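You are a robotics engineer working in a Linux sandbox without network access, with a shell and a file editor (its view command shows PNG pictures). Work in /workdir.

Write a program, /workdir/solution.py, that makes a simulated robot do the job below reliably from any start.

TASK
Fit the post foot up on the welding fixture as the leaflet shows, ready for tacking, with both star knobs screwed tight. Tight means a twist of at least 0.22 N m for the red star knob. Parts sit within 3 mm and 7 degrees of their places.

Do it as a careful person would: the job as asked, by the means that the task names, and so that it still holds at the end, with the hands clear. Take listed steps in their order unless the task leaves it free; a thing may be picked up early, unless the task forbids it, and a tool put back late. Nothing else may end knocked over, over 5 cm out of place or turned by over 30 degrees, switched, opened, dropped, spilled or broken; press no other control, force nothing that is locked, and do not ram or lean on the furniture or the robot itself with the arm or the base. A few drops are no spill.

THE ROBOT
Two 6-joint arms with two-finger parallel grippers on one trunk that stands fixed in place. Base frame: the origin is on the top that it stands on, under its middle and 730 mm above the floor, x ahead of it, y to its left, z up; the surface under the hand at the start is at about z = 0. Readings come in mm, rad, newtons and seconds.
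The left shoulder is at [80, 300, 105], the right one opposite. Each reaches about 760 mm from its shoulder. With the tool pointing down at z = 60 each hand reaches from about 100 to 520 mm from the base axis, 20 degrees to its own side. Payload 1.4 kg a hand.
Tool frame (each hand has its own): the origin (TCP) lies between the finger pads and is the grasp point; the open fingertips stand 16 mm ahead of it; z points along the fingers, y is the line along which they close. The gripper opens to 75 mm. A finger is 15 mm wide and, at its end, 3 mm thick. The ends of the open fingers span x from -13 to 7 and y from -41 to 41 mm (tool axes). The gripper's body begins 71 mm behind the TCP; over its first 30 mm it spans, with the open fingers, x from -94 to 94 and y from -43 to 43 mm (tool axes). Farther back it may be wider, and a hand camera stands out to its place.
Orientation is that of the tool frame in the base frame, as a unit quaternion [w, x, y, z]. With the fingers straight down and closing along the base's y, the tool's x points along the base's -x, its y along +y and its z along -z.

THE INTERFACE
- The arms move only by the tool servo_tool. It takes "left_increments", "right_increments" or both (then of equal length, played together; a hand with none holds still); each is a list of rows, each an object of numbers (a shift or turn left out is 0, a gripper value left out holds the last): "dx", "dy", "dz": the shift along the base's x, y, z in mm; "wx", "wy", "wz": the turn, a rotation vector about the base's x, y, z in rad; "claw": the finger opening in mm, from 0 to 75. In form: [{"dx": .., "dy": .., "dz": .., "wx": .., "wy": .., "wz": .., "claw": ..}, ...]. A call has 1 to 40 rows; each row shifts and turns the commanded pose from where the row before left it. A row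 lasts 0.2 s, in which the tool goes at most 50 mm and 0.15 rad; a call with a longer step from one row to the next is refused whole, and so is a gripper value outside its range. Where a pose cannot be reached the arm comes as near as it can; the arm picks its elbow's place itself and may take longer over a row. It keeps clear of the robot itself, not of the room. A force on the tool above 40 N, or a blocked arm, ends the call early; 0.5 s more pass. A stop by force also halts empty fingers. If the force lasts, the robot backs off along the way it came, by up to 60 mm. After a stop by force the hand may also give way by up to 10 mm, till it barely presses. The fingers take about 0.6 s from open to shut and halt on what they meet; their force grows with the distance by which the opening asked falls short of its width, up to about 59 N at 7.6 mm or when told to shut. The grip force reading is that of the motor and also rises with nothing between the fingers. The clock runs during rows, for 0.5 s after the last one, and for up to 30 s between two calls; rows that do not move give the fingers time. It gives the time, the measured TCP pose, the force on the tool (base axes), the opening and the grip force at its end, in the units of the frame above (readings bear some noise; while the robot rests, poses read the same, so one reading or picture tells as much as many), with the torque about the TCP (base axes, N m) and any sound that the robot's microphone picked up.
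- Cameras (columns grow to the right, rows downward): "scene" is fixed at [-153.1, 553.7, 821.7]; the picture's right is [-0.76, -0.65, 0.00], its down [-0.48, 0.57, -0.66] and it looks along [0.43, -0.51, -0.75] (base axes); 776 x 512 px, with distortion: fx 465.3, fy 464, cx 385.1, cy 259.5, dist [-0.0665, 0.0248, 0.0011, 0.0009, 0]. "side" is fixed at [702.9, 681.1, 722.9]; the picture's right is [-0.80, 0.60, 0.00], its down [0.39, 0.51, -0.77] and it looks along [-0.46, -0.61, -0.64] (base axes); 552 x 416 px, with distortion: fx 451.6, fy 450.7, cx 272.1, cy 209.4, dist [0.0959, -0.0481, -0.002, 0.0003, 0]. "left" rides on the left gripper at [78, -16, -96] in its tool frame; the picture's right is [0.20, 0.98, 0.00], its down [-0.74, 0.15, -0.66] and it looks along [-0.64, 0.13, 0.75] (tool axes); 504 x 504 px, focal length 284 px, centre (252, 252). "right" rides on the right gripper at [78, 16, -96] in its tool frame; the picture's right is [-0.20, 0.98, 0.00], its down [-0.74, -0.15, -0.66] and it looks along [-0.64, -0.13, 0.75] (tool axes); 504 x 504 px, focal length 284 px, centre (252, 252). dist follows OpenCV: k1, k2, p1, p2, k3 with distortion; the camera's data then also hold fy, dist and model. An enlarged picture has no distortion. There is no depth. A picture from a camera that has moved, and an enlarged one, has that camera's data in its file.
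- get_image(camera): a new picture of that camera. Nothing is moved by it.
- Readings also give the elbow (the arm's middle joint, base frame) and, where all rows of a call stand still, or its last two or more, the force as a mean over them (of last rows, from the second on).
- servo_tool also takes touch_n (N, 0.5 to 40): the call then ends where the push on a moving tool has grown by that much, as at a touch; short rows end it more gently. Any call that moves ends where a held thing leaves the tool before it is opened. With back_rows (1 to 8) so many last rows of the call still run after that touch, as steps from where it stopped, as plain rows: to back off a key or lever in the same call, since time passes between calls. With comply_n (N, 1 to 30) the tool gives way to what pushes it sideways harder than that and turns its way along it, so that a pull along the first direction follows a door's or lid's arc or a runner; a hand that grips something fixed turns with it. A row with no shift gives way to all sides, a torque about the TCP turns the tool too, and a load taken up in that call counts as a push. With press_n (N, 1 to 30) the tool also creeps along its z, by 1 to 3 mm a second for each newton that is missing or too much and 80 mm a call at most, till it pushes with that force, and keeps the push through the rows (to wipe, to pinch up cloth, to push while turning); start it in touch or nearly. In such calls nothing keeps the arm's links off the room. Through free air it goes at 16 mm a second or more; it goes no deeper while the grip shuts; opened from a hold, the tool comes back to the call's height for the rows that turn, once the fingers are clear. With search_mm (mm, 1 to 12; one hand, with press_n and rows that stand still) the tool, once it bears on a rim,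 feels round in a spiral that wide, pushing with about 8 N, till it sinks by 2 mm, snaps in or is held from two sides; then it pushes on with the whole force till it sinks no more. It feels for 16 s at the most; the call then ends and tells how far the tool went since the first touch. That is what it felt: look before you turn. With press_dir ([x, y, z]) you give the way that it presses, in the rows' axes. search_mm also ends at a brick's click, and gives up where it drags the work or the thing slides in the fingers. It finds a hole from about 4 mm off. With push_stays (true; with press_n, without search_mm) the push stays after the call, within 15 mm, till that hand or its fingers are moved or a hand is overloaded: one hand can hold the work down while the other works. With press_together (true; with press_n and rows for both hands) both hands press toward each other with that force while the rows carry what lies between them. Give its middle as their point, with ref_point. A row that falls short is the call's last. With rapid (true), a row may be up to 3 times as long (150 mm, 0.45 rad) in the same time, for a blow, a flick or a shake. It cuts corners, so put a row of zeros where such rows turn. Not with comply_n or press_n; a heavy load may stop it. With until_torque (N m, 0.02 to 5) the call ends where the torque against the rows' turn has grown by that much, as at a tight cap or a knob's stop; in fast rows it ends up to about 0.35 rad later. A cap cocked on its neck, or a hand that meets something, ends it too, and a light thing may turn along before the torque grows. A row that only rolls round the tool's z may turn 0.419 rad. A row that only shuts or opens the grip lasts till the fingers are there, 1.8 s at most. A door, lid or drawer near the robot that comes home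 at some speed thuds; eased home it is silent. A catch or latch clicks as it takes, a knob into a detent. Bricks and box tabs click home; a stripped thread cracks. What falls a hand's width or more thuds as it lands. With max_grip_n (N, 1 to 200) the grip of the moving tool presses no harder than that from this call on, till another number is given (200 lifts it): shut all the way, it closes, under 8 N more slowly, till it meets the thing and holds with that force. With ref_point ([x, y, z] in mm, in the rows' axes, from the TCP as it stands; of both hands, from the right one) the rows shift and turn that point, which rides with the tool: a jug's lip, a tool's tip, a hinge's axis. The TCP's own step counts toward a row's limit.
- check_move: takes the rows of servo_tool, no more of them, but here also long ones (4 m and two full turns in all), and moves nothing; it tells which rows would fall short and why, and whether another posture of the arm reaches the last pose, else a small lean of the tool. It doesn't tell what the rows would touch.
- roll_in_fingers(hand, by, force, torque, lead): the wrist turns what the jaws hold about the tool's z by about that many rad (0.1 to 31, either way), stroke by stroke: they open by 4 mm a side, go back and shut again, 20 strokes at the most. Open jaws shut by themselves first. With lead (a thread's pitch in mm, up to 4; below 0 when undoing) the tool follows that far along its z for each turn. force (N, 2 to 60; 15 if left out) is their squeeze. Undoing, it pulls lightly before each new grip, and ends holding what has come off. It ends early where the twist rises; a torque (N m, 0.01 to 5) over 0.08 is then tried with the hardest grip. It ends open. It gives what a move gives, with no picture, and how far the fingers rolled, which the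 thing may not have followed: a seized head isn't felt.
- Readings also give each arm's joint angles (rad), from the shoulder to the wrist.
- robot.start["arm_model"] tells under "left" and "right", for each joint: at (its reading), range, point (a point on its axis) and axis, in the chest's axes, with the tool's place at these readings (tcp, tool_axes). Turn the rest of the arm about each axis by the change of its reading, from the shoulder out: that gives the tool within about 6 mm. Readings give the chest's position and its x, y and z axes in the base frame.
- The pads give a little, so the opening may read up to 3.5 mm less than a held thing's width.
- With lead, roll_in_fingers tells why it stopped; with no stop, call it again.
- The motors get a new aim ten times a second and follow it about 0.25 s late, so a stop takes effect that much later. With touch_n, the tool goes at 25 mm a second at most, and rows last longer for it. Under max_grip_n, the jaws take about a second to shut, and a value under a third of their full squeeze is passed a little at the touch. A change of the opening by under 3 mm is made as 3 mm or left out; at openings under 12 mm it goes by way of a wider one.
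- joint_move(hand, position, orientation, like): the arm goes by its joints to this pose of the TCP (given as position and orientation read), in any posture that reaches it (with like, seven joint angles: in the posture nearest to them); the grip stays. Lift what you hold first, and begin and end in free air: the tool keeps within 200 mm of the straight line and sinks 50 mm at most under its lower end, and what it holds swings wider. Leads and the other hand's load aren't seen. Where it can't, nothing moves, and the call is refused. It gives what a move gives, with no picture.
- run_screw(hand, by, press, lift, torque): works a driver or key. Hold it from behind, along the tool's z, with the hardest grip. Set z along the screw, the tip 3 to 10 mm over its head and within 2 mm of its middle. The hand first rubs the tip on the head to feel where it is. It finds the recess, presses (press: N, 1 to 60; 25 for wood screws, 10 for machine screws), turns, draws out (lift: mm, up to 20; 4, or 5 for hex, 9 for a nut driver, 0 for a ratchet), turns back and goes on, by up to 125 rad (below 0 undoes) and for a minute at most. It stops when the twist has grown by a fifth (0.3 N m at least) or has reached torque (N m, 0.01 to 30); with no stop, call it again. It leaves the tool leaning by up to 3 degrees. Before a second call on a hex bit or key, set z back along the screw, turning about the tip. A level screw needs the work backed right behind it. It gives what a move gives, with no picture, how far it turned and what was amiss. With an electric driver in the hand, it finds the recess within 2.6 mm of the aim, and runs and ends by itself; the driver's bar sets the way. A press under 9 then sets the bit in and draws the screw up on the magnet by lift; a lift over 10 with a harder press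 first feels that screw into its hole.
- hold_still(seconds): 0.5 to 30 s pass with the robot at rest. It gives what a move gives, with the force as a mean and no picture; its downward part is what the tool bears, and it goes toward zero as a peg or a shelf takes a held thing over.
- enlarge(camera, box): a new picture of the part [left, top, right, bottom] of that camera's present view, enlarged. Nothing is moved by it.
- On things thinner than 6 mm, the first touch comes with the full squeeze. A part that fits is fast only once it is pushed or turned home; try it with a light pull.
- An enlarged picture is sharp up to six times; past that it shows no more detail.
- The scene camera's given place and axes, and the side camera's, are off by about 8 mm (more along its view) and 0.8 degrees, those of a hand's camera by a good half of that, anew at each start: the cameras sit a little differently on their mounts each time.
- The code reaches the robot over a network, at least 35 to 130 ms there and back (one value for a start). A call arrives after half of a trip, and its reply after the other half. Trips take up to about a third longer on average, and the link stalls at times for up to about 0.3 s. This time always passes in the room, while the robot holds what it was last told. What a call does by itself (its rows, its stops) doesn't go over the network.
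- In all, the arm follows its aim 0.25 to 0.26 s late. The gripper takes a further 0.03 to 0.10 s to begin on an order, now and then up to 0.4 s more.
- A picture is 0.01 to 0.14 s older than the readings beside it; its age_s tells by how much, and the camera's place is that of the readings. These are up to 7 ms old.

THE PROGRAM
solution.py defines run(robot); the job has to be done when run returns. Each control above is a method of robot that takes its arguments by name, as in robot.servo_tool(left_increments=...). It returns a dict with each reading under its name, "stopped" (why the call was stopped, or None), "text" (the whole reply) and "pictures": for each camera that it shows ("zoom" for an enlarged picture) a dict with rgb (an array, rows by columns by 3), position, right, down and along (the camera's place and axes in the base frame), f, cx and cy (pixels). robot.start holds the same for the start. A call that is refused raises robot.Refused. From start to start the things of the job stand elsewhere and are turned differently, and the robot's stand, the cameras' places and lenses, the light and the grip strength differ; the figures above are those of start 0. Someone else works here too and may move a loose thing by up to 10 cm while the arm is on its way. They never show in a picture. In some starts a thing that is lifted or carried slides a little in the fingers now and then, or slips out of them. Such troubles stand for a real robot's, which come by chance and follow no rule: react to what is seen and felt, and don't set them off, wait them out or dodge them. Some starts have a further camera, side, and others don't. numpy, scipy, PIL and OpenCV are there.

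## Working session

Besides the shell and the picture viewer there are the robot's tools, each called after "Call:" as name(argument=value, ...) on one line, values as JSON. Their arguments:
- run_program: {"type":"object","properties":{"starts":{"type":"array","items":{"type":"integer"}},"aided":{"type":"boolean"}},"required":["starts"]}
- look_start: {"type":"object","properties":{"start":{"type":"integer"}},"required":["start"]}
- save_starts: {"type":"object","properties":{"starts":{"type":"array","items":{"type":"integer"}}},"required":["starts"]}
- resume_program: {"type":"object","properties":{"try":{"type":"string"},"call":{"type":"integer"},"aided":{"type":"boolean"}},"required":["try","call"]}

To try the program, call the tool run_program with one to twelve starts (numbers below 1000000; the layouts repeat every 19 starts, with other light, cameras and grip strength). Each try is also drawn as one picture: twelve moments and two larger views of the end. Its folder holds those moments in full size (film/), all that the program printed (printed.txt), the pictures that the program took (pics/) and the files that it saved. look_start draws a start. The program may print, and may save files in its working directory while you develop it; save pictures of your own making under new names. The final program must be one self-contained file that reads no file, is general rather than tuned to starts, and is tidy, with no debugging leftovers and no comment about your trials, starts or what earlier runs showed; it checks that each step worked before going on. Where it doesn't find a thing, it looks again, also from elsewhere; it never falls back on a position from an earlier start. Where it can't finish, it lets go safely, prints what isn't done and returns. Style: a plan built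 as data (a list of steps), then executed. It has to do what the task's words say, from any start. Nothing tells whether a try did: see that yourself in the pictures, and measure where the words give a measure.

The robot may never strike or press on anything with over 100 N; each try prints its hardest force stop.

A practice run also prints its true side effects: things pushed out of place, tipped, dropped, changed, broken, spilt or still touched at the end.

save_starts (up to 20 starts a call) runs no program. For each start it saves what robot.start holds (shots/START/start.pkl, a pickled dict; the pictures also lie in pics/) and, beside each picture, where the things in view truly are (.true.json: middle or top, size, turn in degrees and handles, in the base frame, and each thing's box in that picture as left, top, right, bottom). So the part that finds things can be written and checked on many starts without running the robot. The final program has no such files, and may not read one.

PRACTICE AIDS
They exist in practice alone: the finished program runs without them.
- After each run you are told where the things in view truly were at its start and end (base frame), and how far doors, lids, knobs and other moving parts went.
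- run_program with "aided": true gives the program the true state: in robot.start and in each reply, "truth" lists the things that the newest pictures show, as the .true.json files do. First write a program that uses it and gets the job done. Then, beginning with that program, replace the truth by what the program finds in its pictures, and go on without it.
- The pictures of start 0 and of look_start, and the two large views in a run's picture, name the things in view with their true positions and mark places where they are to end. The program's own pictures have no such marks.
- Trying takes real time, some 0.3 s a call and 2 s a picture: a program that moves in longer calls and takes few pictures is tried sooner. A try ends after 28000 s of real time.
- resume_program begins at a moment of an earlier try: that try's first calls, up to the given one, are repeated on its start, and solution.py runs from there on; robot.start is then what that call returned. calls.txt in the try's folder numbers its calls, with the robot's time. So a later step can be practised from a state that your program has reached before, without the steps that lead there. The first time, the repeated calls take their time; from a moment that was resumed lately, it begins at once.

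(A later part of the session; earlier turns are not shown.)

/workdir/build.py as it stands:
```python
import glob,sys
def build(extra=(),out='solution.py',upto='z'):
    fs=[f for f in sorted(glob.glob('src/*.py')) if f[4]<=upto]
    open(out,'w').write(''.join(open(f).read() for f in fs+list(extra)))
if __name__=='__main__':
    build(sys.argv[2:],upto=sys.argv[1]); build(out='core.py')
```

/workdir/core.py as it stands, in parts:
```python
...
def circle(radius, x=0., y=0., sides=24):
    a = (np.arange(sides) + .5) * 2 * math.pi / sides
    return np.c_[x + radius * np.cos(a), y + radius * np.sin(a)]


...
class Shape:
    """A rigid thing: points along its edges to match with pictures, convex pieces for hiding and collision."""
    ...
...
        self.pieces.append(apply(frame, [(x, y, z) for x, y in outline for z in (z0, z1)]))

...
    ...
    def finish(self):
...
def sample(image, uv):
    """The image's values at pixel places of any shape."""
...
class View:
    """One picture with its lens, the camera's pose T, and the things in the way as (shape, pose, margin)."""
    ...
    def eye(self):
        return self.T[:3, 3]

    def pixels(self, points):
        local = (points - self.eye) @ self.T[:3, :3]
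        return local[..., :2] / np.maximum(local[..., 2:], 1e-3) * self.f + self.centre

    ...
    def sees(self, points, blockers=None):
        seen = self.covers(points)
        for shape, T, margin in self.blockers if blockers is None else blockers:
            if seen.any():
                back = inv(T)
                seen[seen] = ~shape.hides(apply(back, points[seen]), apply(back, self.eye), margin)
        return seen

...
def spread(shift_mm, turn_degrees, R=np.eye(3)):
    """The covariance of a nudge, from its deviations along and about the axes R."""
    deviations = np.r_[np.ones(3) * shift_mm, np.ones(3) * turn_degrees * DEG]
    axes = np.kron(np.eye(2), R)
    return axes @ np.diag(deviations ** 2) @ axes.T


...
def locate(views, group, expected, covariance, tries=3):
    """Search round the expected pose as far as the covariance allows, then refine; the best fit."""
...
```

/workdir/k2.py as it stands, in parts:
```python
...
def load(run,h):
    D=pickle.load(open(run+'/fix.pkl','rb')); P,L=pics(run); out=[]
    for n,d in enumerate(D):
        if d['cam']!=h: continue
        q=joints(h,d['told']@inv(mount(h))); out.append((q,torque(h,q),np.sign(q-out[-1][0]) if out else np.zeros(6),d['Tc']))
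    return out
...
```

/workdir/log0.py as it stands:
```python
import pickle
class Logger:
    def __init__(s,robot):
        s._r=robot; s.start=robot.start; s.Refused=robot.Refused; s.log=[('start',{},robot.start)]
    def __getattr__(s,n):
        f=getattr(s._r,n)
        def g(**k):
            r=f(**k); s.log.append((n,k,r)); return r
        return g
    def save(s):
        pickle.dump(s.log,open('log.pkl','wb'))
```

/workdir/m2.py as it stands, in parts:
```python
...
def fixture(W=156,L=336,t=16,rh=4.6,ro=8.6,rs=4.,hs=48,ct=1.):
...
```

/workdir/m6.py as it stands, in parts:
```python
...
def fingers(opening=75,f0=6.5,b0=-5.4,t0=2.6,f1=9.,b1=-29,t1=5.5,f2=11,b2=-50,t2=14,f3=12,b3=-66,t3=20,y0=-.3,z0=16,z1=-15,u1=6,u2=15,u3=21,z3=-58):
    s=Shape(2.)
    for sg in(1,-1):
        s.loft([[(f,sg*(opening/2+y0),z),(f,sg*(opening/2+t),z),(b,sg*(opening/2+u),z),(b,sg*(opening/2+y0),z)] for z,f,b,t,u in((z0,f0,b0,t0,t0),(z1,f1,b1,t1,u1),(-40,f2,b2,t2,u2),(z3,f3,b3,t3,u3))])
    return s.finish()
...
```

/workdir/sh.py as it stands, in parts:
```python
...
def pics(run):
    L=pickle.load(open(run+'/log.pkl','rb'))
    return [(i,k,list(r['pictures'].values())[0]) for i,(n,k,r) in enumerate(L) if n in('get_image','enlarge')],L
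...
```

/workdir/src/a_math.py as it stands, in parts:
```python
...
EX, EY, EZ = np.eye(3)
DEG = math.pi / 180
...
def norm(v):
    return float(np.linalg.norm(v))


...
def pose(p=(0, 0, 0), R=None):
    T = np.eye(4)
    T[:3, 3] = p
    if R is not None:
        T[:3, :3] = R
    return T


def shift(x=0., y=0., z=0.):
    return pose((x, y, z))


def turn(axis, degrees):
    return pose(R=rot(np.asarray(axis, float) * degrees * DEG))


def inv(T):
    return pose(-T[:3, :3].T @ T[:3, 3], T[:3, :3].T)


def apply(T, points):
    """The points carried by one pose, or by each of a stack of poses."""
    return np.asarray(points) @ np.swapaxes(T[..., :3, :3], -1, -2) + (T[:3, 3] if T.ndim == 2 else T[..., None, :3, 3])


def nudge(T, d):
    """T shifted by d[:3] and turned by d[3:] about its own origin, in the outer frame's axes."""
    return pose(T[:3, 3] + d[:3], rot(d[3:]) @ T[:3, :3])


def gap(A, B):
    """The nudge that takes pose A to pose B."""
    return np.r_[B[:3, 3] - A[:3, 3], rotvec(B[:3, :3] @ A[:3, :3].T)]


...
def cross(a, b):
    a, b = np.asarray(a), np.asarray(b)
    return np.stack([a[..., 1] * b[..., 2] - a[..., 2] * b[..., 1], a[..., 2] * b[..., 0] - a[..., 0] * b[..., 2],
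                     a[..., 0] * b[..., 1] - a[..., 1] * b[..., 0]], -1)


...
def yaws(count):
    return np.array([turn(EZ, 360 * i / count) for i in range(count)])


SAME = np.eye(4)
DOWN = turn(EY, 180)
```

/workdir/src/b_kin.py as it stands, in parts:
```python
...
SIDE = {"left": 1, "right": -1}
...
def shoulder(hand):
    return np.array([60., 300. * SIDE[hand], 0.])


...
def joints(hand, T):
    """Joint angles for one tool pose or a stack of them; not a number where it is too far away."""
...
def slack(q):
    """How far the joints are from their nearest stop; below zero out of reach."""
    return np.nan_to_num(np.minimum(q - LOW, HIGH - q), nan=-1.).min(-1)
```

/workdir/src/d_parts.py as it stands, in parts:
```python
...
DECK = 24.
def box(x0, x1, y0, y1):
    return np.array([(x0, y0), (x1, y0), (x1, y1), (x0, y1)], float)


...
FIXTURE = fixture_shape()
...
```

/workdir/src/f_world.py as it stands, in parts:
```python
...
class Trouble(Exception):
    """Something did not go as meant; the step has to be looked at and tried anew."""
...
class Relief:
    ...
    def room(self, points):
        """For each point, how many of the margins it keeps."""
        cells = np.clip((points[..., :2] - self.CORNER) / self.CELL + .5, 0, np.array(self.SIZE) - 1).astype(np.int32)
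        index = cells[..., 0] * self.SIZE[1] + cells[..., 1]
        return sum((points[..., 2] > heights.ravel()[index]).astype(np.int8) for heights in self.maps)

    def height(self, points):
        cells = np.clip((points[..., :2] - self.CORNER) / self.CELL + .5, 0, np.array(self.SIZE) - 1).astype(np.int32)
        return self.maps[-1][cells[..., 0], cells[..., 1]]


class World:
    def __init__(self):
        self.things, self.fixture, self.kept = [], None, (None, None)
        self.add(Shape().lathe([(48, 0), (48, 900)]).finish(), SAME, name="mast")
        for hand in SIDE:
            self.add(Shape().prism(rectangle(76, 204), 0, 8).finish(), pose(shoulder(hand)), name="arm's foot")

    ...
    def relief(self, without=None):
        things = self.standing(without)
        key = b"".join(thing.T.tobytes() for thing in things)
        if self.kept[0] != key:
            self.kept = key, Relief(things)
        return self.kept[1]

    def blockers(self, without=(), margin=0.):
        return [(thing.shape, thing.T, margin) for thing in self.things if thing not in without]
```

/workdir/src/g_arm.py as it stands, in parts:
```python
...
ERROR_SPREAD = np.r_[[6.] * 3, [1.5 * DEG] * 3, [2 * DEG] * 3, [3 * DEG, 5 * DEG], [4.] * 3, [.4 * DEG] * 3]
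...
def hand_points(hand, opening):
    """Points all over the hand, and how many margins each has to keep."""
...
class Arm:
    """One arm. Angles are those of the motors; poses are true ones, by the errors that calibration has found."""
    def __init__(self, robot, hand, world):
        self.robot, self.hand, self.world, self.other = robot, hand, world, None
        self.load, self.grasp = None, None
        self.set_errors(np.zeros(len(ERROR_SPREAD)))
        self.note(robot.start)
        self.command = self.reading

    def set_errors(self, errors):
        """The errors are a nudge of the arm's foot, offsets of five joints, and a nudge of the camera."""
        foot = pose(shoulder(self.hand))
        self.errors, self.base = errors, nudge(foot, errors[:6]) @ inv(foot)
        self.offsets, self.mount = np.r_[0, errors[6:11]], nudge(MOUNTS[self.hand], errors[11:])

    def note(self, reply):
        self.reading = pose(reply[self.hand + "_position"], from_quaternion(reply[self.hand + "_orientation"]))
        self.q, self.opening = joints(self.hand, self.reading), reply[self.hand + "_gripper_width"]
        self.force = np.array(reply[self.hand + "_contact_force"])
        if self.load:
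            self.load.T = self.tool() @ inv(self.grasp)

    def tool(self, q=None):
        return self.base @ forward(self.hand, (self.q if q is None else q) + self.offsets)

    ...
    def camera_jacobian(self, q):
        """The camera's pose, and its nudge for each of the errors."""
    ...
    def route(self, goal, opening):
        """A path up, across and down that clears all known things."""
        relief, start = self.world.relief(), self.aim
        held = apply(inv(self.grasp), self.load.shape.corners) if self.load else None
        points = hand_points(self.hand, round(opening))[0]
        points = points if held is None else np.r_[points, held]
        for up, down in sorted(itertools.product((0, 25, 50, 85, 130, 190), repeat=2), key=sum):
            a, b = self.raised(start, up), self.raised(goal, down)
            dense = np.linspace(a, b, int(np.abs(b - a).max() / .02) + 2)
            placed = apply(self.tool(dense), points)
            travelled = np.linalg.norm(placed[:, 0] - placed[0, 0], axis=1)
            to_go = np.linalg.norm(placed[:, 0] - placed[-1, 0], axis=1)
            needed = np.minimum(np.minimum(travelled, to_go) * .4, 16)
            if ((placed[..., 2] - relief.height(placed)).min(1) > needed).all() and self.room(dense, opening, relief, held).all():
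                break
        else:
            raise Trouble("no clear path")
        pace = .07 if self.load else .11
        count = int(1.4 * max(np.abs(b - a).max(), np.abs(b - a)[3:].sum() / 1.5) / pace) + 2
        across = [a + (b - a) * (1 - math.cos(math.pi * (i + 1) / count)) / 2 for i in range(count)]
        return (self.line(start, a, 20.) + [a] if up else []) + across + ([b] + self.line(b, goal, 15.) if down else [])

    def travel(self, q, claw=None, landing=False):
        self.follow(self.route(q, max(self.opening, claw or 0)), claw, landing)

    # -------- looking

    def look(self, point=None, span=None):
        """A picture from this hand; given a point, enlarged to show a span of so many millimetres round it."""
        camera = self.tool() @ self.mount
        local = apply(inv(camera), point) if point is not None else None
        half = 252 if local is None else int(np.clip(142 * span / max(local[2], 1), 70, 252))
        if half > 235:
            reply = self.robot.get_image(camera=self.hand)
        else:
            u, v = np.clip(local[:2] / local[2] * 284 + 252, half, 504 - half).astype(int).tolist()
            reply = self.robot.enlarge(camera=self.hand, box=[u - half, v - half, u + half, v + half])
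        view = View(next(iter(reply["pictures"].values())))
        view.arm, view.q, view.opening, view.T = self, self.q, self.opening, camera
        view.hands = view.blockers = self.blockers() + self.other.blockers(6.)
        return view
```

```bash
cd /workdir; cat >> src/d_parts.py <<'EOF'


def leaflet_shape(width=420., length=297., lean=27.):
    """The leaflet's stand, with its origin in the middle of the board's foot."""
    board = turn(EY, lean - 90)
    strips = [box(s, s + length / 24, -width / 2, width / 2) for s in np.arange(24) * length / 24]
    shape = Shape(5.).prism(box(0, length, -width / 2, width / 2), -2, 0, pieces=strips, frame=board)
    shape.piece(box(length * math.sin(lean * DEG), 185, -width / 2, width / 2), 0, 150)
    return shape.finish()


LEAFLET = leaflet_shape()
EOF
cat > src/h_survey.py <<'EOF'


# ---------------------------------------------------------------- calibration and survey

RINGS = np.array([(-30, -30), (30, -30), (30, 30), (-30, 30), (0, -60), (0, 60)], float)
CAMERA_NOISE = spread(.45, .14)


def lever(offset):
    """Turns a nudge of one pose into the same motion as a nudge of a pose that far from it."""
    A = np.eye(6)
    A[:3, 3:] = np.cross(np.eye(3), offset).T
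    return A


def ring_poses(view):
    """Places of the fixture at which its white and yellow rings would fall on bright rings in the picture."""
    x, y = np.meshgrid(np.arange(60, 620, 1.5), np.arange(-520, 520, 1.5), indexing="ij")
    grey = cv2.cvtColor(view.rgb, cv2.COLOR_RGB2GRAY).astype(np.float32)
    flat = np.sqrt(sample(grey, view.pixels(np.dstack([x, y, np.full(x.shape, DECK)]))))
    around = lambda radius: [np.roll(flat, tuple((offset / 1.5).round().astype(int)), (0, 1)) for offset in circle(radius, sides=10)]
    ringed = np.sort(around(6.8), 0)[1] - np.maximum(flat, np.sort(around(13), 0)[-2])
    peaks = np.argwhere((ringed > .7) & (ringed == cv2.dilate(ringed, np.ones((11, 11)))))
    peaks = peaks[np.argsort(-ringed[tuple(peaks.T)])[:16]]
    spots, found = np.c_[x[tuple(peaks.T)], y[tuple(peaks.T)]], []
    for (a, b), (i, j) in itertools.product(itertools.combinations(spots, 2), itertools.permutations(range(4), 2)):
        if abs(norm(b - a) / norm(RINGS[j] - RINGS[i]) - 1) < .15:
            model, seen = RINGS @ [1, 1j], spots @ [1, 1j]
            factor = ((b - a) @ [1, 1j]) / (model[j] - model[i])
            centre = a @ [1, 1j] - factor * model[i]
            misses = np.abs(centre + factor * model[:, None] - seen).min(1)
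            if (misses < 7).sum() >= 5:
                angle = (np.angle(factor, deg=True) + 90) % 180 - 90
                found.append((np.minimum(misses, 7).sum(), shift(centre.real, centre.imag, DECK) @ turn(EZ, angle)))
    return [T for _, T in sorted(found, key=lambda entry: entry[0])[:1]]


class Calibration:
    """Finds both arms' errors and the fixture's place from pictures of the fixture and of the fingers."""

    def __init__(self, arms, fixture):
        self.arms, self.fixture, self.first = arms, fixture, fixture.T
        self.sightings, self.mounts, self.count = [], {}, len(ERROR_SPREAD)
        self.prior = np.diag(1 / np.r_[ERROR_SPREAD, ERROR_SPREAD, 40, 40, .2] ** 2)
        self.x, self.covariance = np.zeros(len(self.prior)), np.linalg.inv(self.prior)

    def jacobian(self, arm, q):
        """The camera's pose, and its nudge against the fixture for each unknown."""
        camera, own = arm.camera_jacobian(q)
        J, first = np.zeros((6, len(self.x))), self.arms.index(arm) * self.count
        J[:, first:first + self.count] = own
        J[:, -3:] = -lever(camera[:3, 3] - self.fixture.T[:3, 3])[:, [0, 1, 5]]
        return camera, J

    def doubt(self, arm, q):
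        J = self.jacobian(arm, q)[1]
        return J @ self.covariance @ J.T + CAMERA_NOISE

    def add(self, view):
        """Learn from this picture, if it shows the fixture well."""
        F, group = self.fixture.T, [(FIXTURE, SAME)]
        A = lever(F[:3, 3] - view.eye)
        doubt = A @ self.doubt(view.arm, view.q) @ A.T
        if view.sees(apply(F, FIXTURE.samples[::20, :3])).mean() < .3:
            return False
        if np.trace(doubt[:2, :2]) < 40:
            fits = [locate([view], group, F, 2 * doubt, tries=2)]
        else:
            fits = [locate([view], group, T @ S, spread([5, 5, 8], 2.5), tries=5) for T in ring_poses(view)
                    for S in yaws(2) if (T @ S)[:3, 0] @ F[:3, 0] > 0]
        if not fits or fits[0].share < .5 or fits[0].length < 600:
            return False
        information = A.T @ fits[0].information @ A
        self.sightings.append((view.arm, view.q, inv(fits[0].T) @ view.T,
                               np.linalg.solve(np.eye(6) + information @ CAMERA_NOISE, information)))
        self.solve()
        return True

    def solve(self):
        for _ in range(3):
            H, g = self.prior.copy(), -self.prior @ self.x
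            for arm, q, camera, information in self.sightings:
                modelled, J = self.jacobian(arm, q)
                miss = gap(modelled, self.fixture.T @ camera)
                weight = 1 if len(self.sightings) < 12 else min(1, 25 / (miss @ information @ miss + 1e-9)) ** .5
                H, g = H + weight * J.T @ information @ J, g + weight * J.T @ information @ miss
            for arm, (mount, information) in self.mounts.items():
                part = slice(self.arms.index(arm) * self.count + 11, (self.arms.index(arm) + 1) * self.count)
                H[part, part] += information
                g[part] += information @ gap(arm.mount, mount)
            self.covariance = np.linalg.inv(H)
            self.x = self.x + self.covariance @ g
            self.fixture.T = nudge(self.first, np.r_[self.x[-3:-1], 0, 0, 0, self.x[-1]])
            for i, arm in enumerate(self.arms):
                arm.set_errors(self.x[i * self.count:(i + 1) * self.count])


def lookouts(arm):
    """High postures from which the hand's camera looks down on the table."""
    radii, tilts = np.meshgrid((150, 220, 300, 370), (0, 14))
    q = []
    for radius, tilt in zip(radii.ravel(), tilts.ravel()):
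        heights = np.arange(180, 110, -5)
        column = joints("left", np.array([shift(60 + radius, 300, z) @ turn(EY, -tilt) @ DOWN for z in heights]))
        q += list(column[slack(column) > .1][:1])
    return np.array([[yaw * DEG, *planar[1:4], side * DEG, roll * DEG] for planar in q for yaw in range(-105, 106, 15)
                     for side, roll in ((0, 0), (0, 45), (0, -45), (0, 90), (0, -90), (22, 80), (-22, -80), (-22, 80), (22, -80))])


def in_sight(cameras, points):
    """For each camera pose and point, whether the point shows above the fingers, large and not too slantwise."""
    offsets = points - cameras[:, None, :3, 3].astype(np.float32)
    local = offsets @ cameras[:, :3, :3].astype(np.float32)
    across, down = local[..., 0] / local[..., 2], local[..., 1] / local[..., 2]
    steep = -offsets[..., 2] > .55 * np.linalg.norm(offsets, axis=-1)
    return (local[..., 2] > 0) & (local[..., 2] < 370) & (np.abs(across) < .8) & (down > -.8) & (down < .08) & steep


class Survey:
    """Chooses and takes the pictures that calibrate the arms and show the table."""

    def __init__(self, arms, world):
        self.arms, self.world, self.views, self.calibration = arms, world, [], None
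        self.lookouts = {arm: lookouts(arm) for arm in arms}

    def free_lookouts(self, arm, floor=105):
        """The lookouts at which the hand is clear of all known things and above any loose part."""
        q = self.lookouts[arm]
        points = apply(arm.tool(q), hand_points(arm.hand, 75)[0][::3])
        clear = (points[..., 2] > np.maximum(self.world.relief().height(points) + 30, floor)).all(1)
        clear &= (points[..., 1] * SIDE[arm.hand] > -120).all(1)
        return q[clear][arm.room(q[clear], 75, self.world.relief()) == 3]

    def take(self, arm, q, landing=False):
        arm.other.stand_by()
        arm.travel(q, claw=75, landing=landing)
        self.views.append(arm.look())
        return self.views[-1]

    def find_fixture(self):
        for yaw, arm in itertools.product((-30, -58, 0, 35), self.arms):
            T = pose(shoulder(arm.hand)) @ turn(EZ, yaw * SIDE[arm.hand]) @ shift(190, 0, 135) @ DOWN
            view = self.take(arm, arm.solve(T))
            for T in ring_poses(view):
                if locate([view], [(FIXTURE, SAME)], T, spread([5, 5, 8], 2.5), tries=5).share > .5:
                    self.world.fixture = self.world.add(FIXTURE, T, name="fixture")
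                    self.calibration = Calibration(self.arms, self.world.fixture)
                    self.calibration.add(view)
                    return
        raise Trouble("the fixture was not found")

    def calibrate(self, arm, count=7):
        """Look at the fixture from the postures that teach the most."""
        calibration, q = self.calibration, self.free_lookouts(arm)
        marks = apply(self.world.fixture.T, np.c_[np.r_[RINGS, 2 * RINGS], np.zeros(12)])
        offsets = marks - (arm.tool(q) @ arm.mount)[:, None, :3, 3]
        local = offsets @ (arm.tool(q) @ arm.mount)[:, :3, :3]
        shown = (local[..., 2] > 0) & (np.abs(local[..., 0]) < .75 * local[..., 2]) & (np.abs(local[..., 1] + .33 * local[..., 2]) < .42 * local[..., 2])
        merit = shown.mean(1) - np.linalg.norm(offsets, axis=2).mean(1) / 700
        q, learned = list(q[np.argsort(-merit)[:max(40, int((merit > merit.max() - .3).sum()))]]), 0
        for _ in range(2 * count):
            gain = [np.linalg.slogdet(calibration.doubt(arm, posture))[1] for posture in q]
            known = any(sighting[0] is arm for sighting in calibration.sightings)
            learned += calibration.add(self.take(arm, q.pop(int(np.argmax(gain)) if known else 0), landing=True))
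            if learned == count:
                return
        raise Trouble(f"the {arm.hand} arm could not be calibrated")

    def cover(self, points, times=2, known=()):
        """New pictures, so that with the known ones each point of the table is seen that many times."""
        choices = [(arm, q) for arm in self.arms for q in self.free_lookouts(arm)]
        cameras = np.array([arm.tool(q) @ arm.mount for arm, q in choices])
        shown = in_sight(cameras, points.astype(np.float32))
        needed = times - sum(in_sight(view.T[None], points)[0].astype(int) for view in known) + np.zeros(len(points), int)
        chosen = []
        while True:
            gains = shown @ np.maximum(needed, 0).astype(np.float32)
            best = int(np.argmax(gains))
            if gains[best] < max(1, len(points) / 70):
                break
            chosen.append(choices[best])
            needed = needed - shown[best]
            shown[np.linalg.norm(cameras[:, :3, 3] - cameras[best, :3, 3], axis=1) < 60] = False
        chosen.sort(key=lambda choice: (choice[0].hand, choice[1][0] * SIDE[choice[0].hand]))
        return [self.take(arm, q) for arm, q in chosen]

    def update(self):
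        """Give all pictures the camera poses that the calibration now has."""
        for view in self.views:
            moved = view.arm.tool(view.q) @ view.arm.mount
            view.T = moved
EOF
python3 - <<'EOF'
s=open('/workdir/src/g_arm.py').read()
s=s.replace('''    # -------- looking
''','''    def stand_by(self):
        """Draw back out of the other arm's way."""
        q = joints(self.hand, pose(shoulder(self.hand)) @ turn(EZ, 40 * SIDE[self.hand]) @ shift(200, 0, 190) @ turn(EY, -20) @ DOWN)
        if np.abs(self.aim - q).max() > .1:
            self.travel(q)

    # -------- looking
''')
s=s.replace('''        view.hands = view.blockers = self.blockers() + self.other.blockers(6.)
        return view
''','''        view.other_q, view.other_opening = self.other.q, self.other.opening
        view.hands = view.blockers = self.blockers() + self.other.blockers(6.)
        return view
''')
s=s.replace("self.load, self.grasp = None, None","self.load, self.grasp, self.floor = None, None, 0.")
s=s.replace("if ((placed[..., 2] - relief.height(placed)).min(1) > needed).all()","if ((placed[..., 2] - np.maximum(relief.height(placed), self.world.unseen)).min(1) > needed).all()")
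s=s.replace("self.load, self.grasp, self.floor = None, None, 0.","self.load, self.grasp = None, None")
open('/workdir/src/g_arm.py','w').write(s)
s=open('/workdir/src/f_world.py').read()
s=s.replace("self.things, self.fixture, self.kept = [], None, (None, None)","self.things, self.fixture, self.kept = [], None, (None, None)\n        self.unseen = 85.")
s=s.replace("[(48, 0), (48, 900)]","[(50, 0), (50, 300)]")
open('/workdir/src/f_world.py','w').write(s)
EOF
cat > x3.py <<'EOF'

import time
def table_points(step=25.):
    x,y=np.meshgrid(np.arange(30,641,step),np.arange(-640,761,step),indexing='ij'); P=np.c_[x.ravel(),y.ravel(),0*x.ravel()+15]
    r=np.min([np.linalg.norm(P-shoulder(h),axis=1) for h in SIDE],0)
    return P[(r<590)&(r>70)&(np.linalg.norm(P,axis=1)>70)]
def run(robot):
    robot=Logger(robot); world=World(); arms=[Arm(robot,h,world) for h in SIDE]; arms[0].other,arms[1].other=arms[1],arms[0]
    S=Survey(arms,world); t0=time.time()
    try:
        S.find_fixture(); print('fixture',fmt(gap(SAME,world.fixture.T)),len(S.views),time.time()-t0)
        guess=world.add(leaflet_shape(540),world.fixture.T@shift(190,-20,-DECK),name='leaflet')
        for arm in arms:
            S.calibrate(arm); print(arm.hand,len(S.views),arm.errors[:3].round(1),np.degrees(arm.errors[3:11]).round(1),arm.errors[11:14].round(1),time.time()-t0)
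        S.update(); P=table_points(); P=P[(np.abs(apply(inv(world.fixture.T),P))[:,:2]>[70,160]).any(1)]
        P=P[(apply(inv(guess.T),P)[:,0]<90)|(np.abs(apply(inv(guess.T),P)[:,1])>190)]
        for v in S.cover(P,2,S.views): S.calibration.add(v)
        S.update(); print('fixture',fmt(gap(SAME,world.fixture.T)),len(S.views),len(S.calibration.sightings),time.time()-t0,time.process_time())
        for arm in arms: arm.stand_by()
    finally:
        pickle.dump(dict(F=world.fixture and world.fixture.T,errors=[a.errors for a in arms],cov=S.calibration and S.calibration.covariance,
          sightings=S.calibration and [(a.hand,q,c,i) for a,q,c,i in S.calibration.sightings],truth=[t for n,k,r in robot.log for t in r.get('truth',[])],
          views=[dict(pic=dict(rgb=v.rgb,f=v.f,cx=v.centre[0]+.5,cy=v.centre[1]+.5,position=v.told[:3,3],right=v.told[:3,0],down=v.told[:3,1],along=v.told[:3,2]),hand=v.arm.hand,q=v.q,oq=v.other_q,opening=v.opening) for v in S.views]),open('survey.pkl','wb'))
EOF
cat >> log0.py <<'EOF'
def fmt(d): return str(np.r_[d[:3],np.degrees(d[3:])].round(2))
np.set_printoptions(linewidth=200,suppress=True)
EOF
cat > t1.py <<'EOF'
from dbg import *
import time
class R: start=pickle.load(open('shots/0/start.pkl','rb'))
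world=World(); arms=[Arm(R,h,world) for h in SIDE]; arms[0].other,arms[1].other=arms[1],arms[0]
for run in('runs/007_start0',):
    P,L=pics(run); D=pickle.load(open(run+'/fix.pkl','rb'))
    for (i,k,p),d in list(zip(P,D))[::3]:
        v=View(p); a=arms[k['camera']=='right']; a.note(L[i-1][2]); v.blockers=a.blockers(); t=time.time(); Ts=ring_poses(v); t1=time.time()
        if Ts:
            f=locate([v],[(FIXTURE,SAME)],Ts[0],spread([5,5,8],2.5),tries=5); print(i,round(t1-t,2),round(time.time()-t1,2),round(f.share,2),fmt(gap(v.told@inv(d['Tc']),f.T)))
        else: print(i,'none')
S=Survey(arms,world); print([len(S.lookouts[a]) for a in arms],[len(S.free_lookouts(a)) for a in arms])
EOF
python3 build.py z log0.py x3.py; python3 t1.py
```

```text
3 0.08 0.0 0.0 [-1.23 -1.27  0.46 -1.93 -2.3  -1.06]
9 0.06 0.0 0.0 [-5.65 -1.1   4.9  -1.59 -2.58 -1.33]
15 0.05 0.0 0.0 [-1.21  1.79  2.6  -1.34 -2.39 -1.12]
21 0.07 0.0 0.0 [-4.37  1.35  5.77 -1.92 -1.56 -0.98]
27 0.06 0.0 0.0 [ 0.96  1.05 -2.77 -2.12 -2.49 -0.34]
33 none
39 0.06 0.0 0.0 [-2.65 -0.87  4.03 -2.3  -1.62 -1.32]
45 0.05 0.0 0.0 [-0.17 -1.14  1.01 -1.45 -1.47 -0.29]
51 0.05 0.0 0.0 [ 0.25 -1.64  2.66 -1.29 -1.26 -0.38]
57 0.06 0.0 0.0 [ 0.97 -0.71  3.9  -1.81 -2.23  0.15]
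65 none
71 0.05 0.0 0.0 [ 2.7  -4.28 -4.06  1.2  -2.11  0.44]
77 0.05 0.0 0.0 [-0.21 -4.42 -4.99  1.19 -2.78  0.58]
83 0.05 0.0 0.0 [ 2.29 -2.69 -0.17  1.94 -3.84  1.16]
89 0.05 0.0 0.0 [-1.01  0.28  0.64  2.76 -3.05  0.2 ]
95 0.05 0.0 0.0 [-1.54 -6.06 -3.3   1.12 -4.58  2.91]
101 0.05 0.0 0.0 [-0.46 -1.36 -1.66  2.71 -1.73  1.16]
107 0.05 0.0 0.0 [ 1.85 -1.05 -4.26  1.2  -3.28  0.87]
113 0.05 0.0 0.0 [ 2.67 -1.9  -1.1   0.76 -4.   -0.31]
119 none
[945, 945] [800, 801]
```

```bash
cd /workdir; ls; ls src runs; wc -l src/*
```

```text
an1.py
build.py
core.py
dbg.py
fitk0.py
k1.py
k2.py
k3.py
k4.py
kin.py
kin1.py
lib0.py
log0.py
m1.py
m2.py
m3.py
m4.py
m5.py
m6.py
mos.py
mv0.py
o1.py
o2.py
o3.py
o4.py
pics
pnp0.py
poses1.py
runs
sh.py
shots
solution.py
src
start0
t1.py
v
x1.py
x2.py
x3.py
runs:
002_start0
003_start0
004_start0
005_start0
006_start0
007_start0
007_start19
008_start0
009_start0
010_start5
011_start5
012_start5

src:
a_math.py
b_kin.py
c_shape.py
d_parts.py
e_vision.py
f_world.py
g_arm.py
h_survey.py
  111 src/a_math.py
   57 src/b_kin.py
  149 src/c_shape.py
  147 src/d_parts.py
  225 src/e_vision.py
   71 src/f_world.py
  196 src/g_arm.py
  191 src/h_survey.py
 1147 total
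```

```bash
cd /workdir; cat src/a_math.py src/b_kin.py src/c_shape.py
```

```text
"""Fits the post foot up on the welding fixture with two arms, guided by the cameras."""
import functools
import itertools
import math

import cv2
import numpy as np
from scipy.spatial import ConvexHull

cv2.setNumThreads(1)

# ---------------------------------------------------------------- poses (mm, rad; 4 x 4 matrices)

EX, EY, EZ = np.eye(3)
DEG = math.pi / 180


def unit(v):
    v = np.asarray(v, float)
    return v / np.maximum(np.linalg.norm(v, axis=-1, keepdims=True), 1e-12)


def norm(v):
    return float(np.linalg.norm(v))


def rot(vector):
    return cv2.Rodrigues(np.asarray(vector, float).reshape(3, 1))[0]


def rotvec(R):
    axis = np.array([R[2, 1] - R[1, 2], R[0, 2] - R[2, 0], R[1, 0] - R[0, 1]]) / 2
    sine, cosine = norm(axis), (np.trace(R) - 1) / 2
    if sine < 1e-6:
        return axis if cosine > 0 else cv2.Rodrigues(np.ascontiguousarray(R))[0].ravel()
    return axis / sine * math.atan2(sine, cosine)


def pose(p=(0, 0, 0), R=None):
    T = np.eye(4)
    T[:3, 3] = p
    if R is not None:
        T[:3, :3] = R
    return T


def shift(x=0., y=0., z=0.):
    return pose((x, y, z))


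def turn(axis, degrees):
    return pose(R=rot(np.asarray(axis, float) * degrees * DEG))


def inv(T):
    return pose(-T[:3, :3].T @ T[:3, 3], T[:3, :3].T)


def apply(T, points):
    """The points carried by one pose, or by each of a stack of poses."""
    return np.asarray(points) @ np.swapaxes(T[..., :3, :3], -1, -2) + (T[:3, 3] if T.ndim == 2 else T[..., None, :3, 3])


def nudge(T, d):
    """T shifted by d[:3] and turned by d[3:] about its own origin, in the outer frame's axes."""
    return pose(T[:3, 3] + d[:3], rot(d[3:]) @ T[:3, :3])


def gap(A, B):
    """The nudge that takes pose A to pose B."""
    return np.r_[B[:3, 3] - A[:3, 3], rotvec(B[:3, :3] @ A[:3, :3].T)]


def align(a, b):
    """The least rotation that takes direction a to direction b."""
    axis = np.cross(a, b)
    if norm(axis) < 1e-9 and np.dot(a, b) < 0:
        return rot(unit(np.cross(a, EX if abs(a[0]) < .9 else EY)) * math.pi)
    return rot(unit(axis) * math.atan2(norm(axis), np.dot(a, b)))


def orthonormal(M):
    u, _, vt = np.linalg.svd(M)
    return u @ vt


def from_quaternion(q):
    v = np.asarray(q[1:], float)
    return rot(unit(v) * 2 * math.atan2(norm(v), q[0]))


def cross(a, b):
    a, b = np.asarray(a), np.asarray(b)
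    return np.stack([a[..., 1] * b[..., 2] - a[..., 2] * b[..., 1], a[..., 2] * b[..., 0] - a[..., 0] * b[..., 2],
                     a[..., 0] * b[..., 1] - a[..., 1] * b[..., 0]], -1)


def dot(a, b):
    return np.einsum("...i,...i->...", a, b)


def wrap(angle):
    return (angle + math.pi) % (2 * math.pi) - math.pi


def yaws(count):
    return np.array([turn(EZ, 360 * i / count) for i in range(count)])


SAME = np.eye(4)
DOWN = turn(EY, 180)


# ---------------------------------------------------------------- arm kinematics

SIDE = {"left": 1, "right": -1}
LINKS = np.array([[0, 0, 0], [20.4, 0, 105], [0, 0, 264], [-60, 0, 244.6], [0, 0, 74], [0, 0, 0], [44, 0, 166.2]])
AXES = np.array([EZ, EY, EY, EY, EX, EZ])
SPINS = [np.cross(np.eye(3), axis) for axis in AXES]
LOW = np.array([-2.55, -1.536, .42, -1.536, -1.536, -2.059])
HIGH = np.array([2.55, 2.059, 3.054, 1.536, 1.536, 2.059])


def shoulder(hand):
    return np.array([60., 300. * SIDE[hand], 0.])


def chain(hand, q):
    """Tool pose, and a point on each joint's axis with that axis; for one set of angles or a stack of them."""
    p, R = shoulder(hand) + np.zeros(q.shape[:-1] + (3,)), np.eye(3)
    sines, cosines = np.sin(q)[..., None, None], np.cos(q)[..., None, None]
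    points, axes = [], []
    for j, K in enumerate(SPINS):
        p = p + R @ LINKS[j]
        R = R @ (np.eye(3) + sines[..., j, :, :] * K + (1 - cosines[..., j, :, :]) * (K @ K))
        points.append(p)
        axes.append(R @ AXES[j])
    T = np.zeros(q.shape[:-1] + (4, 4))
    T[..., :3, :3], T[..., :3, 3], T[..., 3, 3] = R, p + R @ LINKS[6], 1
    return T, np.stack(points, -2), np.stack(axes, -2)


def forward(hand, q):
    return chain(hand, q)[0]


def joints(hand, T):
    """Joint angles for one tool pose or a stack of them; not a number where it is too far away."""
    R = T[..., :3, :3]
    w = T[..., :3, 3] - R @ LINKS[6] - shoulder(hand)
    yaw = np.arctan2(w[..., 1], w[..., 0])
    c, s = np.cos(yaw)[..., None], np.sin(yaw)[..., None]
    out, across = c * R[..., 0, :] + s * R[..., 1, :], c * R[..., 1, :] - s * R[..., 0, :]
    pitch = (np.arctan2(out[..., 2], R[..., 2, 2]) + 1) % (2 * math.pi) - 1
    r = np.hypot(w[..., 0], w[..., 1]) - LINKS[1, 0] - LINKS[4, 2] * np.sin(pitch)
    z = w[..., 2] - LINKS[1, 2] - LINKS[4, 2] * np.cos(pitch)
    upper, fore = LINKS[2, 2], norm(LINKS[3])
    with np.errstate(invalid="ignore"):
        bend = np.arccos((r * r + z * z - upper ** 2 - fore ** 2) / (2 * upper * fore))
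    lift = np.arctan2(r, z) - np.arctan2(fore * np.sin(bend), upper + fore * np.cos(bend))
    elbow = bend - math.atan2(LINKS[3, 0], LINKS[3, 2])
    return np.stack([yaw, lift, elbow, pitch - lift - elbow, -np.arcsin(np.clip(across[..., 2], -1, 1)),
                     np.arctan2(across[..., 0], across[..., 1])], -1)


def slack(q):
    """How far the joints are from their nearest stop; below zero out of reach."""
    return np.nan_to_num(np.minimum(q - LOW, HIGH - q), nan=-1.).min(-1)


# ---------------------------------------------------------------- solid models

def rectangle(width, depth, x=0., y=0.):
    return np.array([[-1, -1], [1, -1], [1, 1], [-1, 1]]) * [width / 2, depth / 2] + [x, y]


def circle(radius, x=0., y=0., sides=24):
    a = (np.arange(sides) + .5) * 2 * math.pi / sides
    return np.c_[x + radius * np.cos(a), y + radius * np.sin(a)]


def mirrored(half):
    """An anticlockwise outline from its right half, listed from the bottom up."""
    half = np.array(half, float)
    return np.r_[half, half[::-1] * [-1, 1]]


class Shape:
    """A rigid thing: points along its edges to match with pictures, convex pieces for hiding and collision."""

    def __init__(self, spacing=1.5):
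        self.spacing, self.lines, self.cones, self.pieces = spacing, [], [], []

    def line(self, a, b, face_a, face_b):
        count = max(1, int(norm(b - a) / self.spacing + .37))
        points = a + np.outer((np.arange(count) + .5) / count, b - a)
        self.lines.append(np.c_[points, np.tile(np.r_[(b - a) / count, face_a, face_b], (count, 1))])

    def rim(self, outline, z, up, frame=SAME, hole=False):
        points, R = apply(frame, np.c_[outline, np.full(len(outline), z)]), frame[:3, :3]
        for a, b in zip(points, np.roll(points, -1, 0)):
            self.line(a, b, R[:, 2] * up, unit(cross(b - a, R[:, 2])) * (-1 if hole else 1))

    def piece(self, outline, z0, z1, frame=SAME):
        self.pieces.append(apply(frame, [(x, y, z) for x, y in outline for z in (z0, z1)]))

    def prism(self, outline, z0, z1, holes=(), pieces=None, frame=SAME):
        for z, up in ((z0, -1), (z1, 1)):
            self.rim(outline, z, up, frame)
            for hole in holes:
                self.rim(hole, z, up, frame, hole=True)
        sides = unit(np.roll(outline, -1, 0) - outline)
        outward = np.c_[sides[:, 1], -sides[:, 0], np.zeros(len(sides))] @ frame[:3, :3].T
        for i, (x, y) in enumerate(outline):
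            if sides[i - 1, 0] * sides[i, 1] - sides[i - 1, 1] * sides[i, 0] > .45:
                self.line(*apply(frame, [(x, y, z0), (x, y, z1)]), outward[i - 1], outward[i])
        for part in [outline] if pieces is None else pieces:
            self.piece(part, z0, z1, frame)
        return self

    def lathe(self, profile, x=0., y=0.):
        """A convex turned piece; its profile is (radius, z) from the bottom up."""
        profile = np.array(profile, float)
        steps = np.diff(np.r_[[[0, profile[0, 1]]], profile, [[0, profile[-1, 1]]]], axis=0)
        faces = unit(np.c_[steps[:, 1], -steps[:, 0]])
        for (r, z), below, above in zip(profile, faces, faces[1:]):
            count = max(8, int(2 * math.pi * r / self.spacing + .37))
            out = np.c_[circle(1, sides=count), np.zeros(count)]
            self.lines.append(np.c_[out * r + [x, y, z], cross(EZ, out) * 2 * math.pi * r / count,
                                    out * below[0] + EZ * below[1], out * above[0] + EZ * above[1]])
        self.cones += [(x, y, *a, *b) for a, b in zip(profile, profile[1:])]
        self.pieces.append(np.array([(u, v, z) for r, z in profile for u, v in circle(r, x, y, 12)]))
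        return self

    def loft(self, sections):
        """A piece through a row of cross sections, each a loop of corners; the first is its free end."""
        sections = np.array(sections, float)
        for i, (a, b) in enumerate(zip(sections, sections[1:])):
            faces = unit(cross(np.roll(b, -1, 0) - a, b - np.roll(a, -1, 0)))
            faces *= np.sign(dot(faces, a + np.roll(a, -1, 0) - 2 * a.mean(0)))[:, None]
            for k in range(len(a)):
                self.line(a[k], b[k], faces[k - 1], faces[k])
                if i == 0:
                    self.line(a[k - 1], a[k], faces[k - 1], EZ * np.sign(a[0, 2] - b[0, 2]))
            self.pieces.append(np.r_[a, b])
        return self

    def finish(self):
        self.samples = np.concatenate(self.lines) if self.lines else np.zeros((0, 12))
        hulls = [np.unique(ConvexHull(p).equations.round(4), axis=0) for p in self.pieces]
        self.planes = np.concatenate(hulls)
        self.starts = np.cumsum([0] + [len(h) for h in hulls[:-1]])
        self.corners = np.concatenate(self.pieces)
        self.low, self.high = self.corners.min(0), self.corners.max(0)
        self.middle = (self.low + self.high) / 2
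        self.radius = np.linalg.norm(self.corners - self.middle, axis=1).max()
        return self

    def edges(self, eye):
        """Edge points facing the eye: place, step along the edge, outward direction, and whether on the outline."""
        P, step, a, b = np.split(self.samples, 4, axis=1)
        sight = unit(eye - P)
        fa, fb = dot(a, sight), dot(b, sight)
        seen = np.maximum(fa, fb) > .03
        rows = [np.c_[P, step, unit(a + b), np.minimum(fa, fb) < .03][seen]]
        for x, y, r0, z0, r1, z1 in self.cones:
            toward, slope = eye[:2] - [x, y], (r1 - r0) / (z1 - z0)
            cosine = (r0 + slope * (eye[2] - z0)) / max(norm(toward), 1e-6)
            if abs(cosine) < 1:
                count = max(1, int((z1 - z0) / self.spacing + .37))
                for angle in math.atan2(toward[1], toward[0]) + math.acos(cosine) * np.array([1, -1]):
                    out = np.array([math.cos(angle), math.sin(angle), 0])
                    along = (out * (r1 - r0) + EZ * (z1 - z0)) / count
                    points = out * r0 + [x, y, z0] + np.outer(np.arange(count) + .5, along)
                    rows.append(np.c_[points, np.tile(np.r_[along, unit(out - EZ * slope), 1], (count, 1))])
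        return np.concatenate(rows)

    def distance(self, points):
        """About how far the points are outside; below zero inside."""
        heights = points @ self.planes[:, :3].T + self.planes[:, 3]
        return np.maximum.reduceat(heights, self.starts, axis=-1).min(-1)

    def hides(self, points, eye, margin=0.):
        """Which points the eye cannot see for this shape, grown by the margin."""
        ray = points - eye
        t = np.clip(ray @ (self.middle - eye) / dot(ray, ray), 0, 1)
        near = np.linalg.norm(eye + ray * t[:, None] - self.middle, axis=1) < self.radius + 2 * margin + 1
        hidden = np.zeros(len(points), bool)
        if near.any():
            start = (points[near] @ self.planes[:, :3].T + self.planes[:, 3] - margin).astype(np.float32)
            end = (self.planes[:, :3] @ eye + self.planes[:, 3] - margin).astype(np.float32)
            t = start / (start - end + 1e-9)
            enter = np.where(start > 0, np.where(end > 0, 2, t), 0)
            leave = np.where((end > 0) & (start <= 0), t, 1)
            hidden[near] = (np.maximum.reduceat(enter, self.starts, axis=1)
                            < np.minimum.reduceat(leave, self.starts, axis=1)).any(1)
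        return hidden


class Rod:
    """A link of an arm, as a round-ended rod between two points."""

    def __init__(self, a, b, radius):
        self.a, self.b, self.radius = a, b, radius

    def distance(self, points):
        a, along = self.a[..., None, :], (self.b - self.a)[..., None, :]
        t = np.clip(dot(points - a, along) / dot(along, along), 0, 1)
        return np.linalg.norm(points - a - t[..., None] * along, axis=-1) - self.radius

    def hides(self, points, eye, margin=0.):
        ray, hidden = points - eye, np.zeros(len(points), bool)
        squared = dot(ray, ray)
        for centre in np.linspace(self.a, self.b, 8) - eye:
            t = np.clip(ray @ centre / squared, 0, 1)
            hidden |= np.linalg.norm(ray * t[:, None] - centre, axis=1) < self.radius + margin
        return hidden
```

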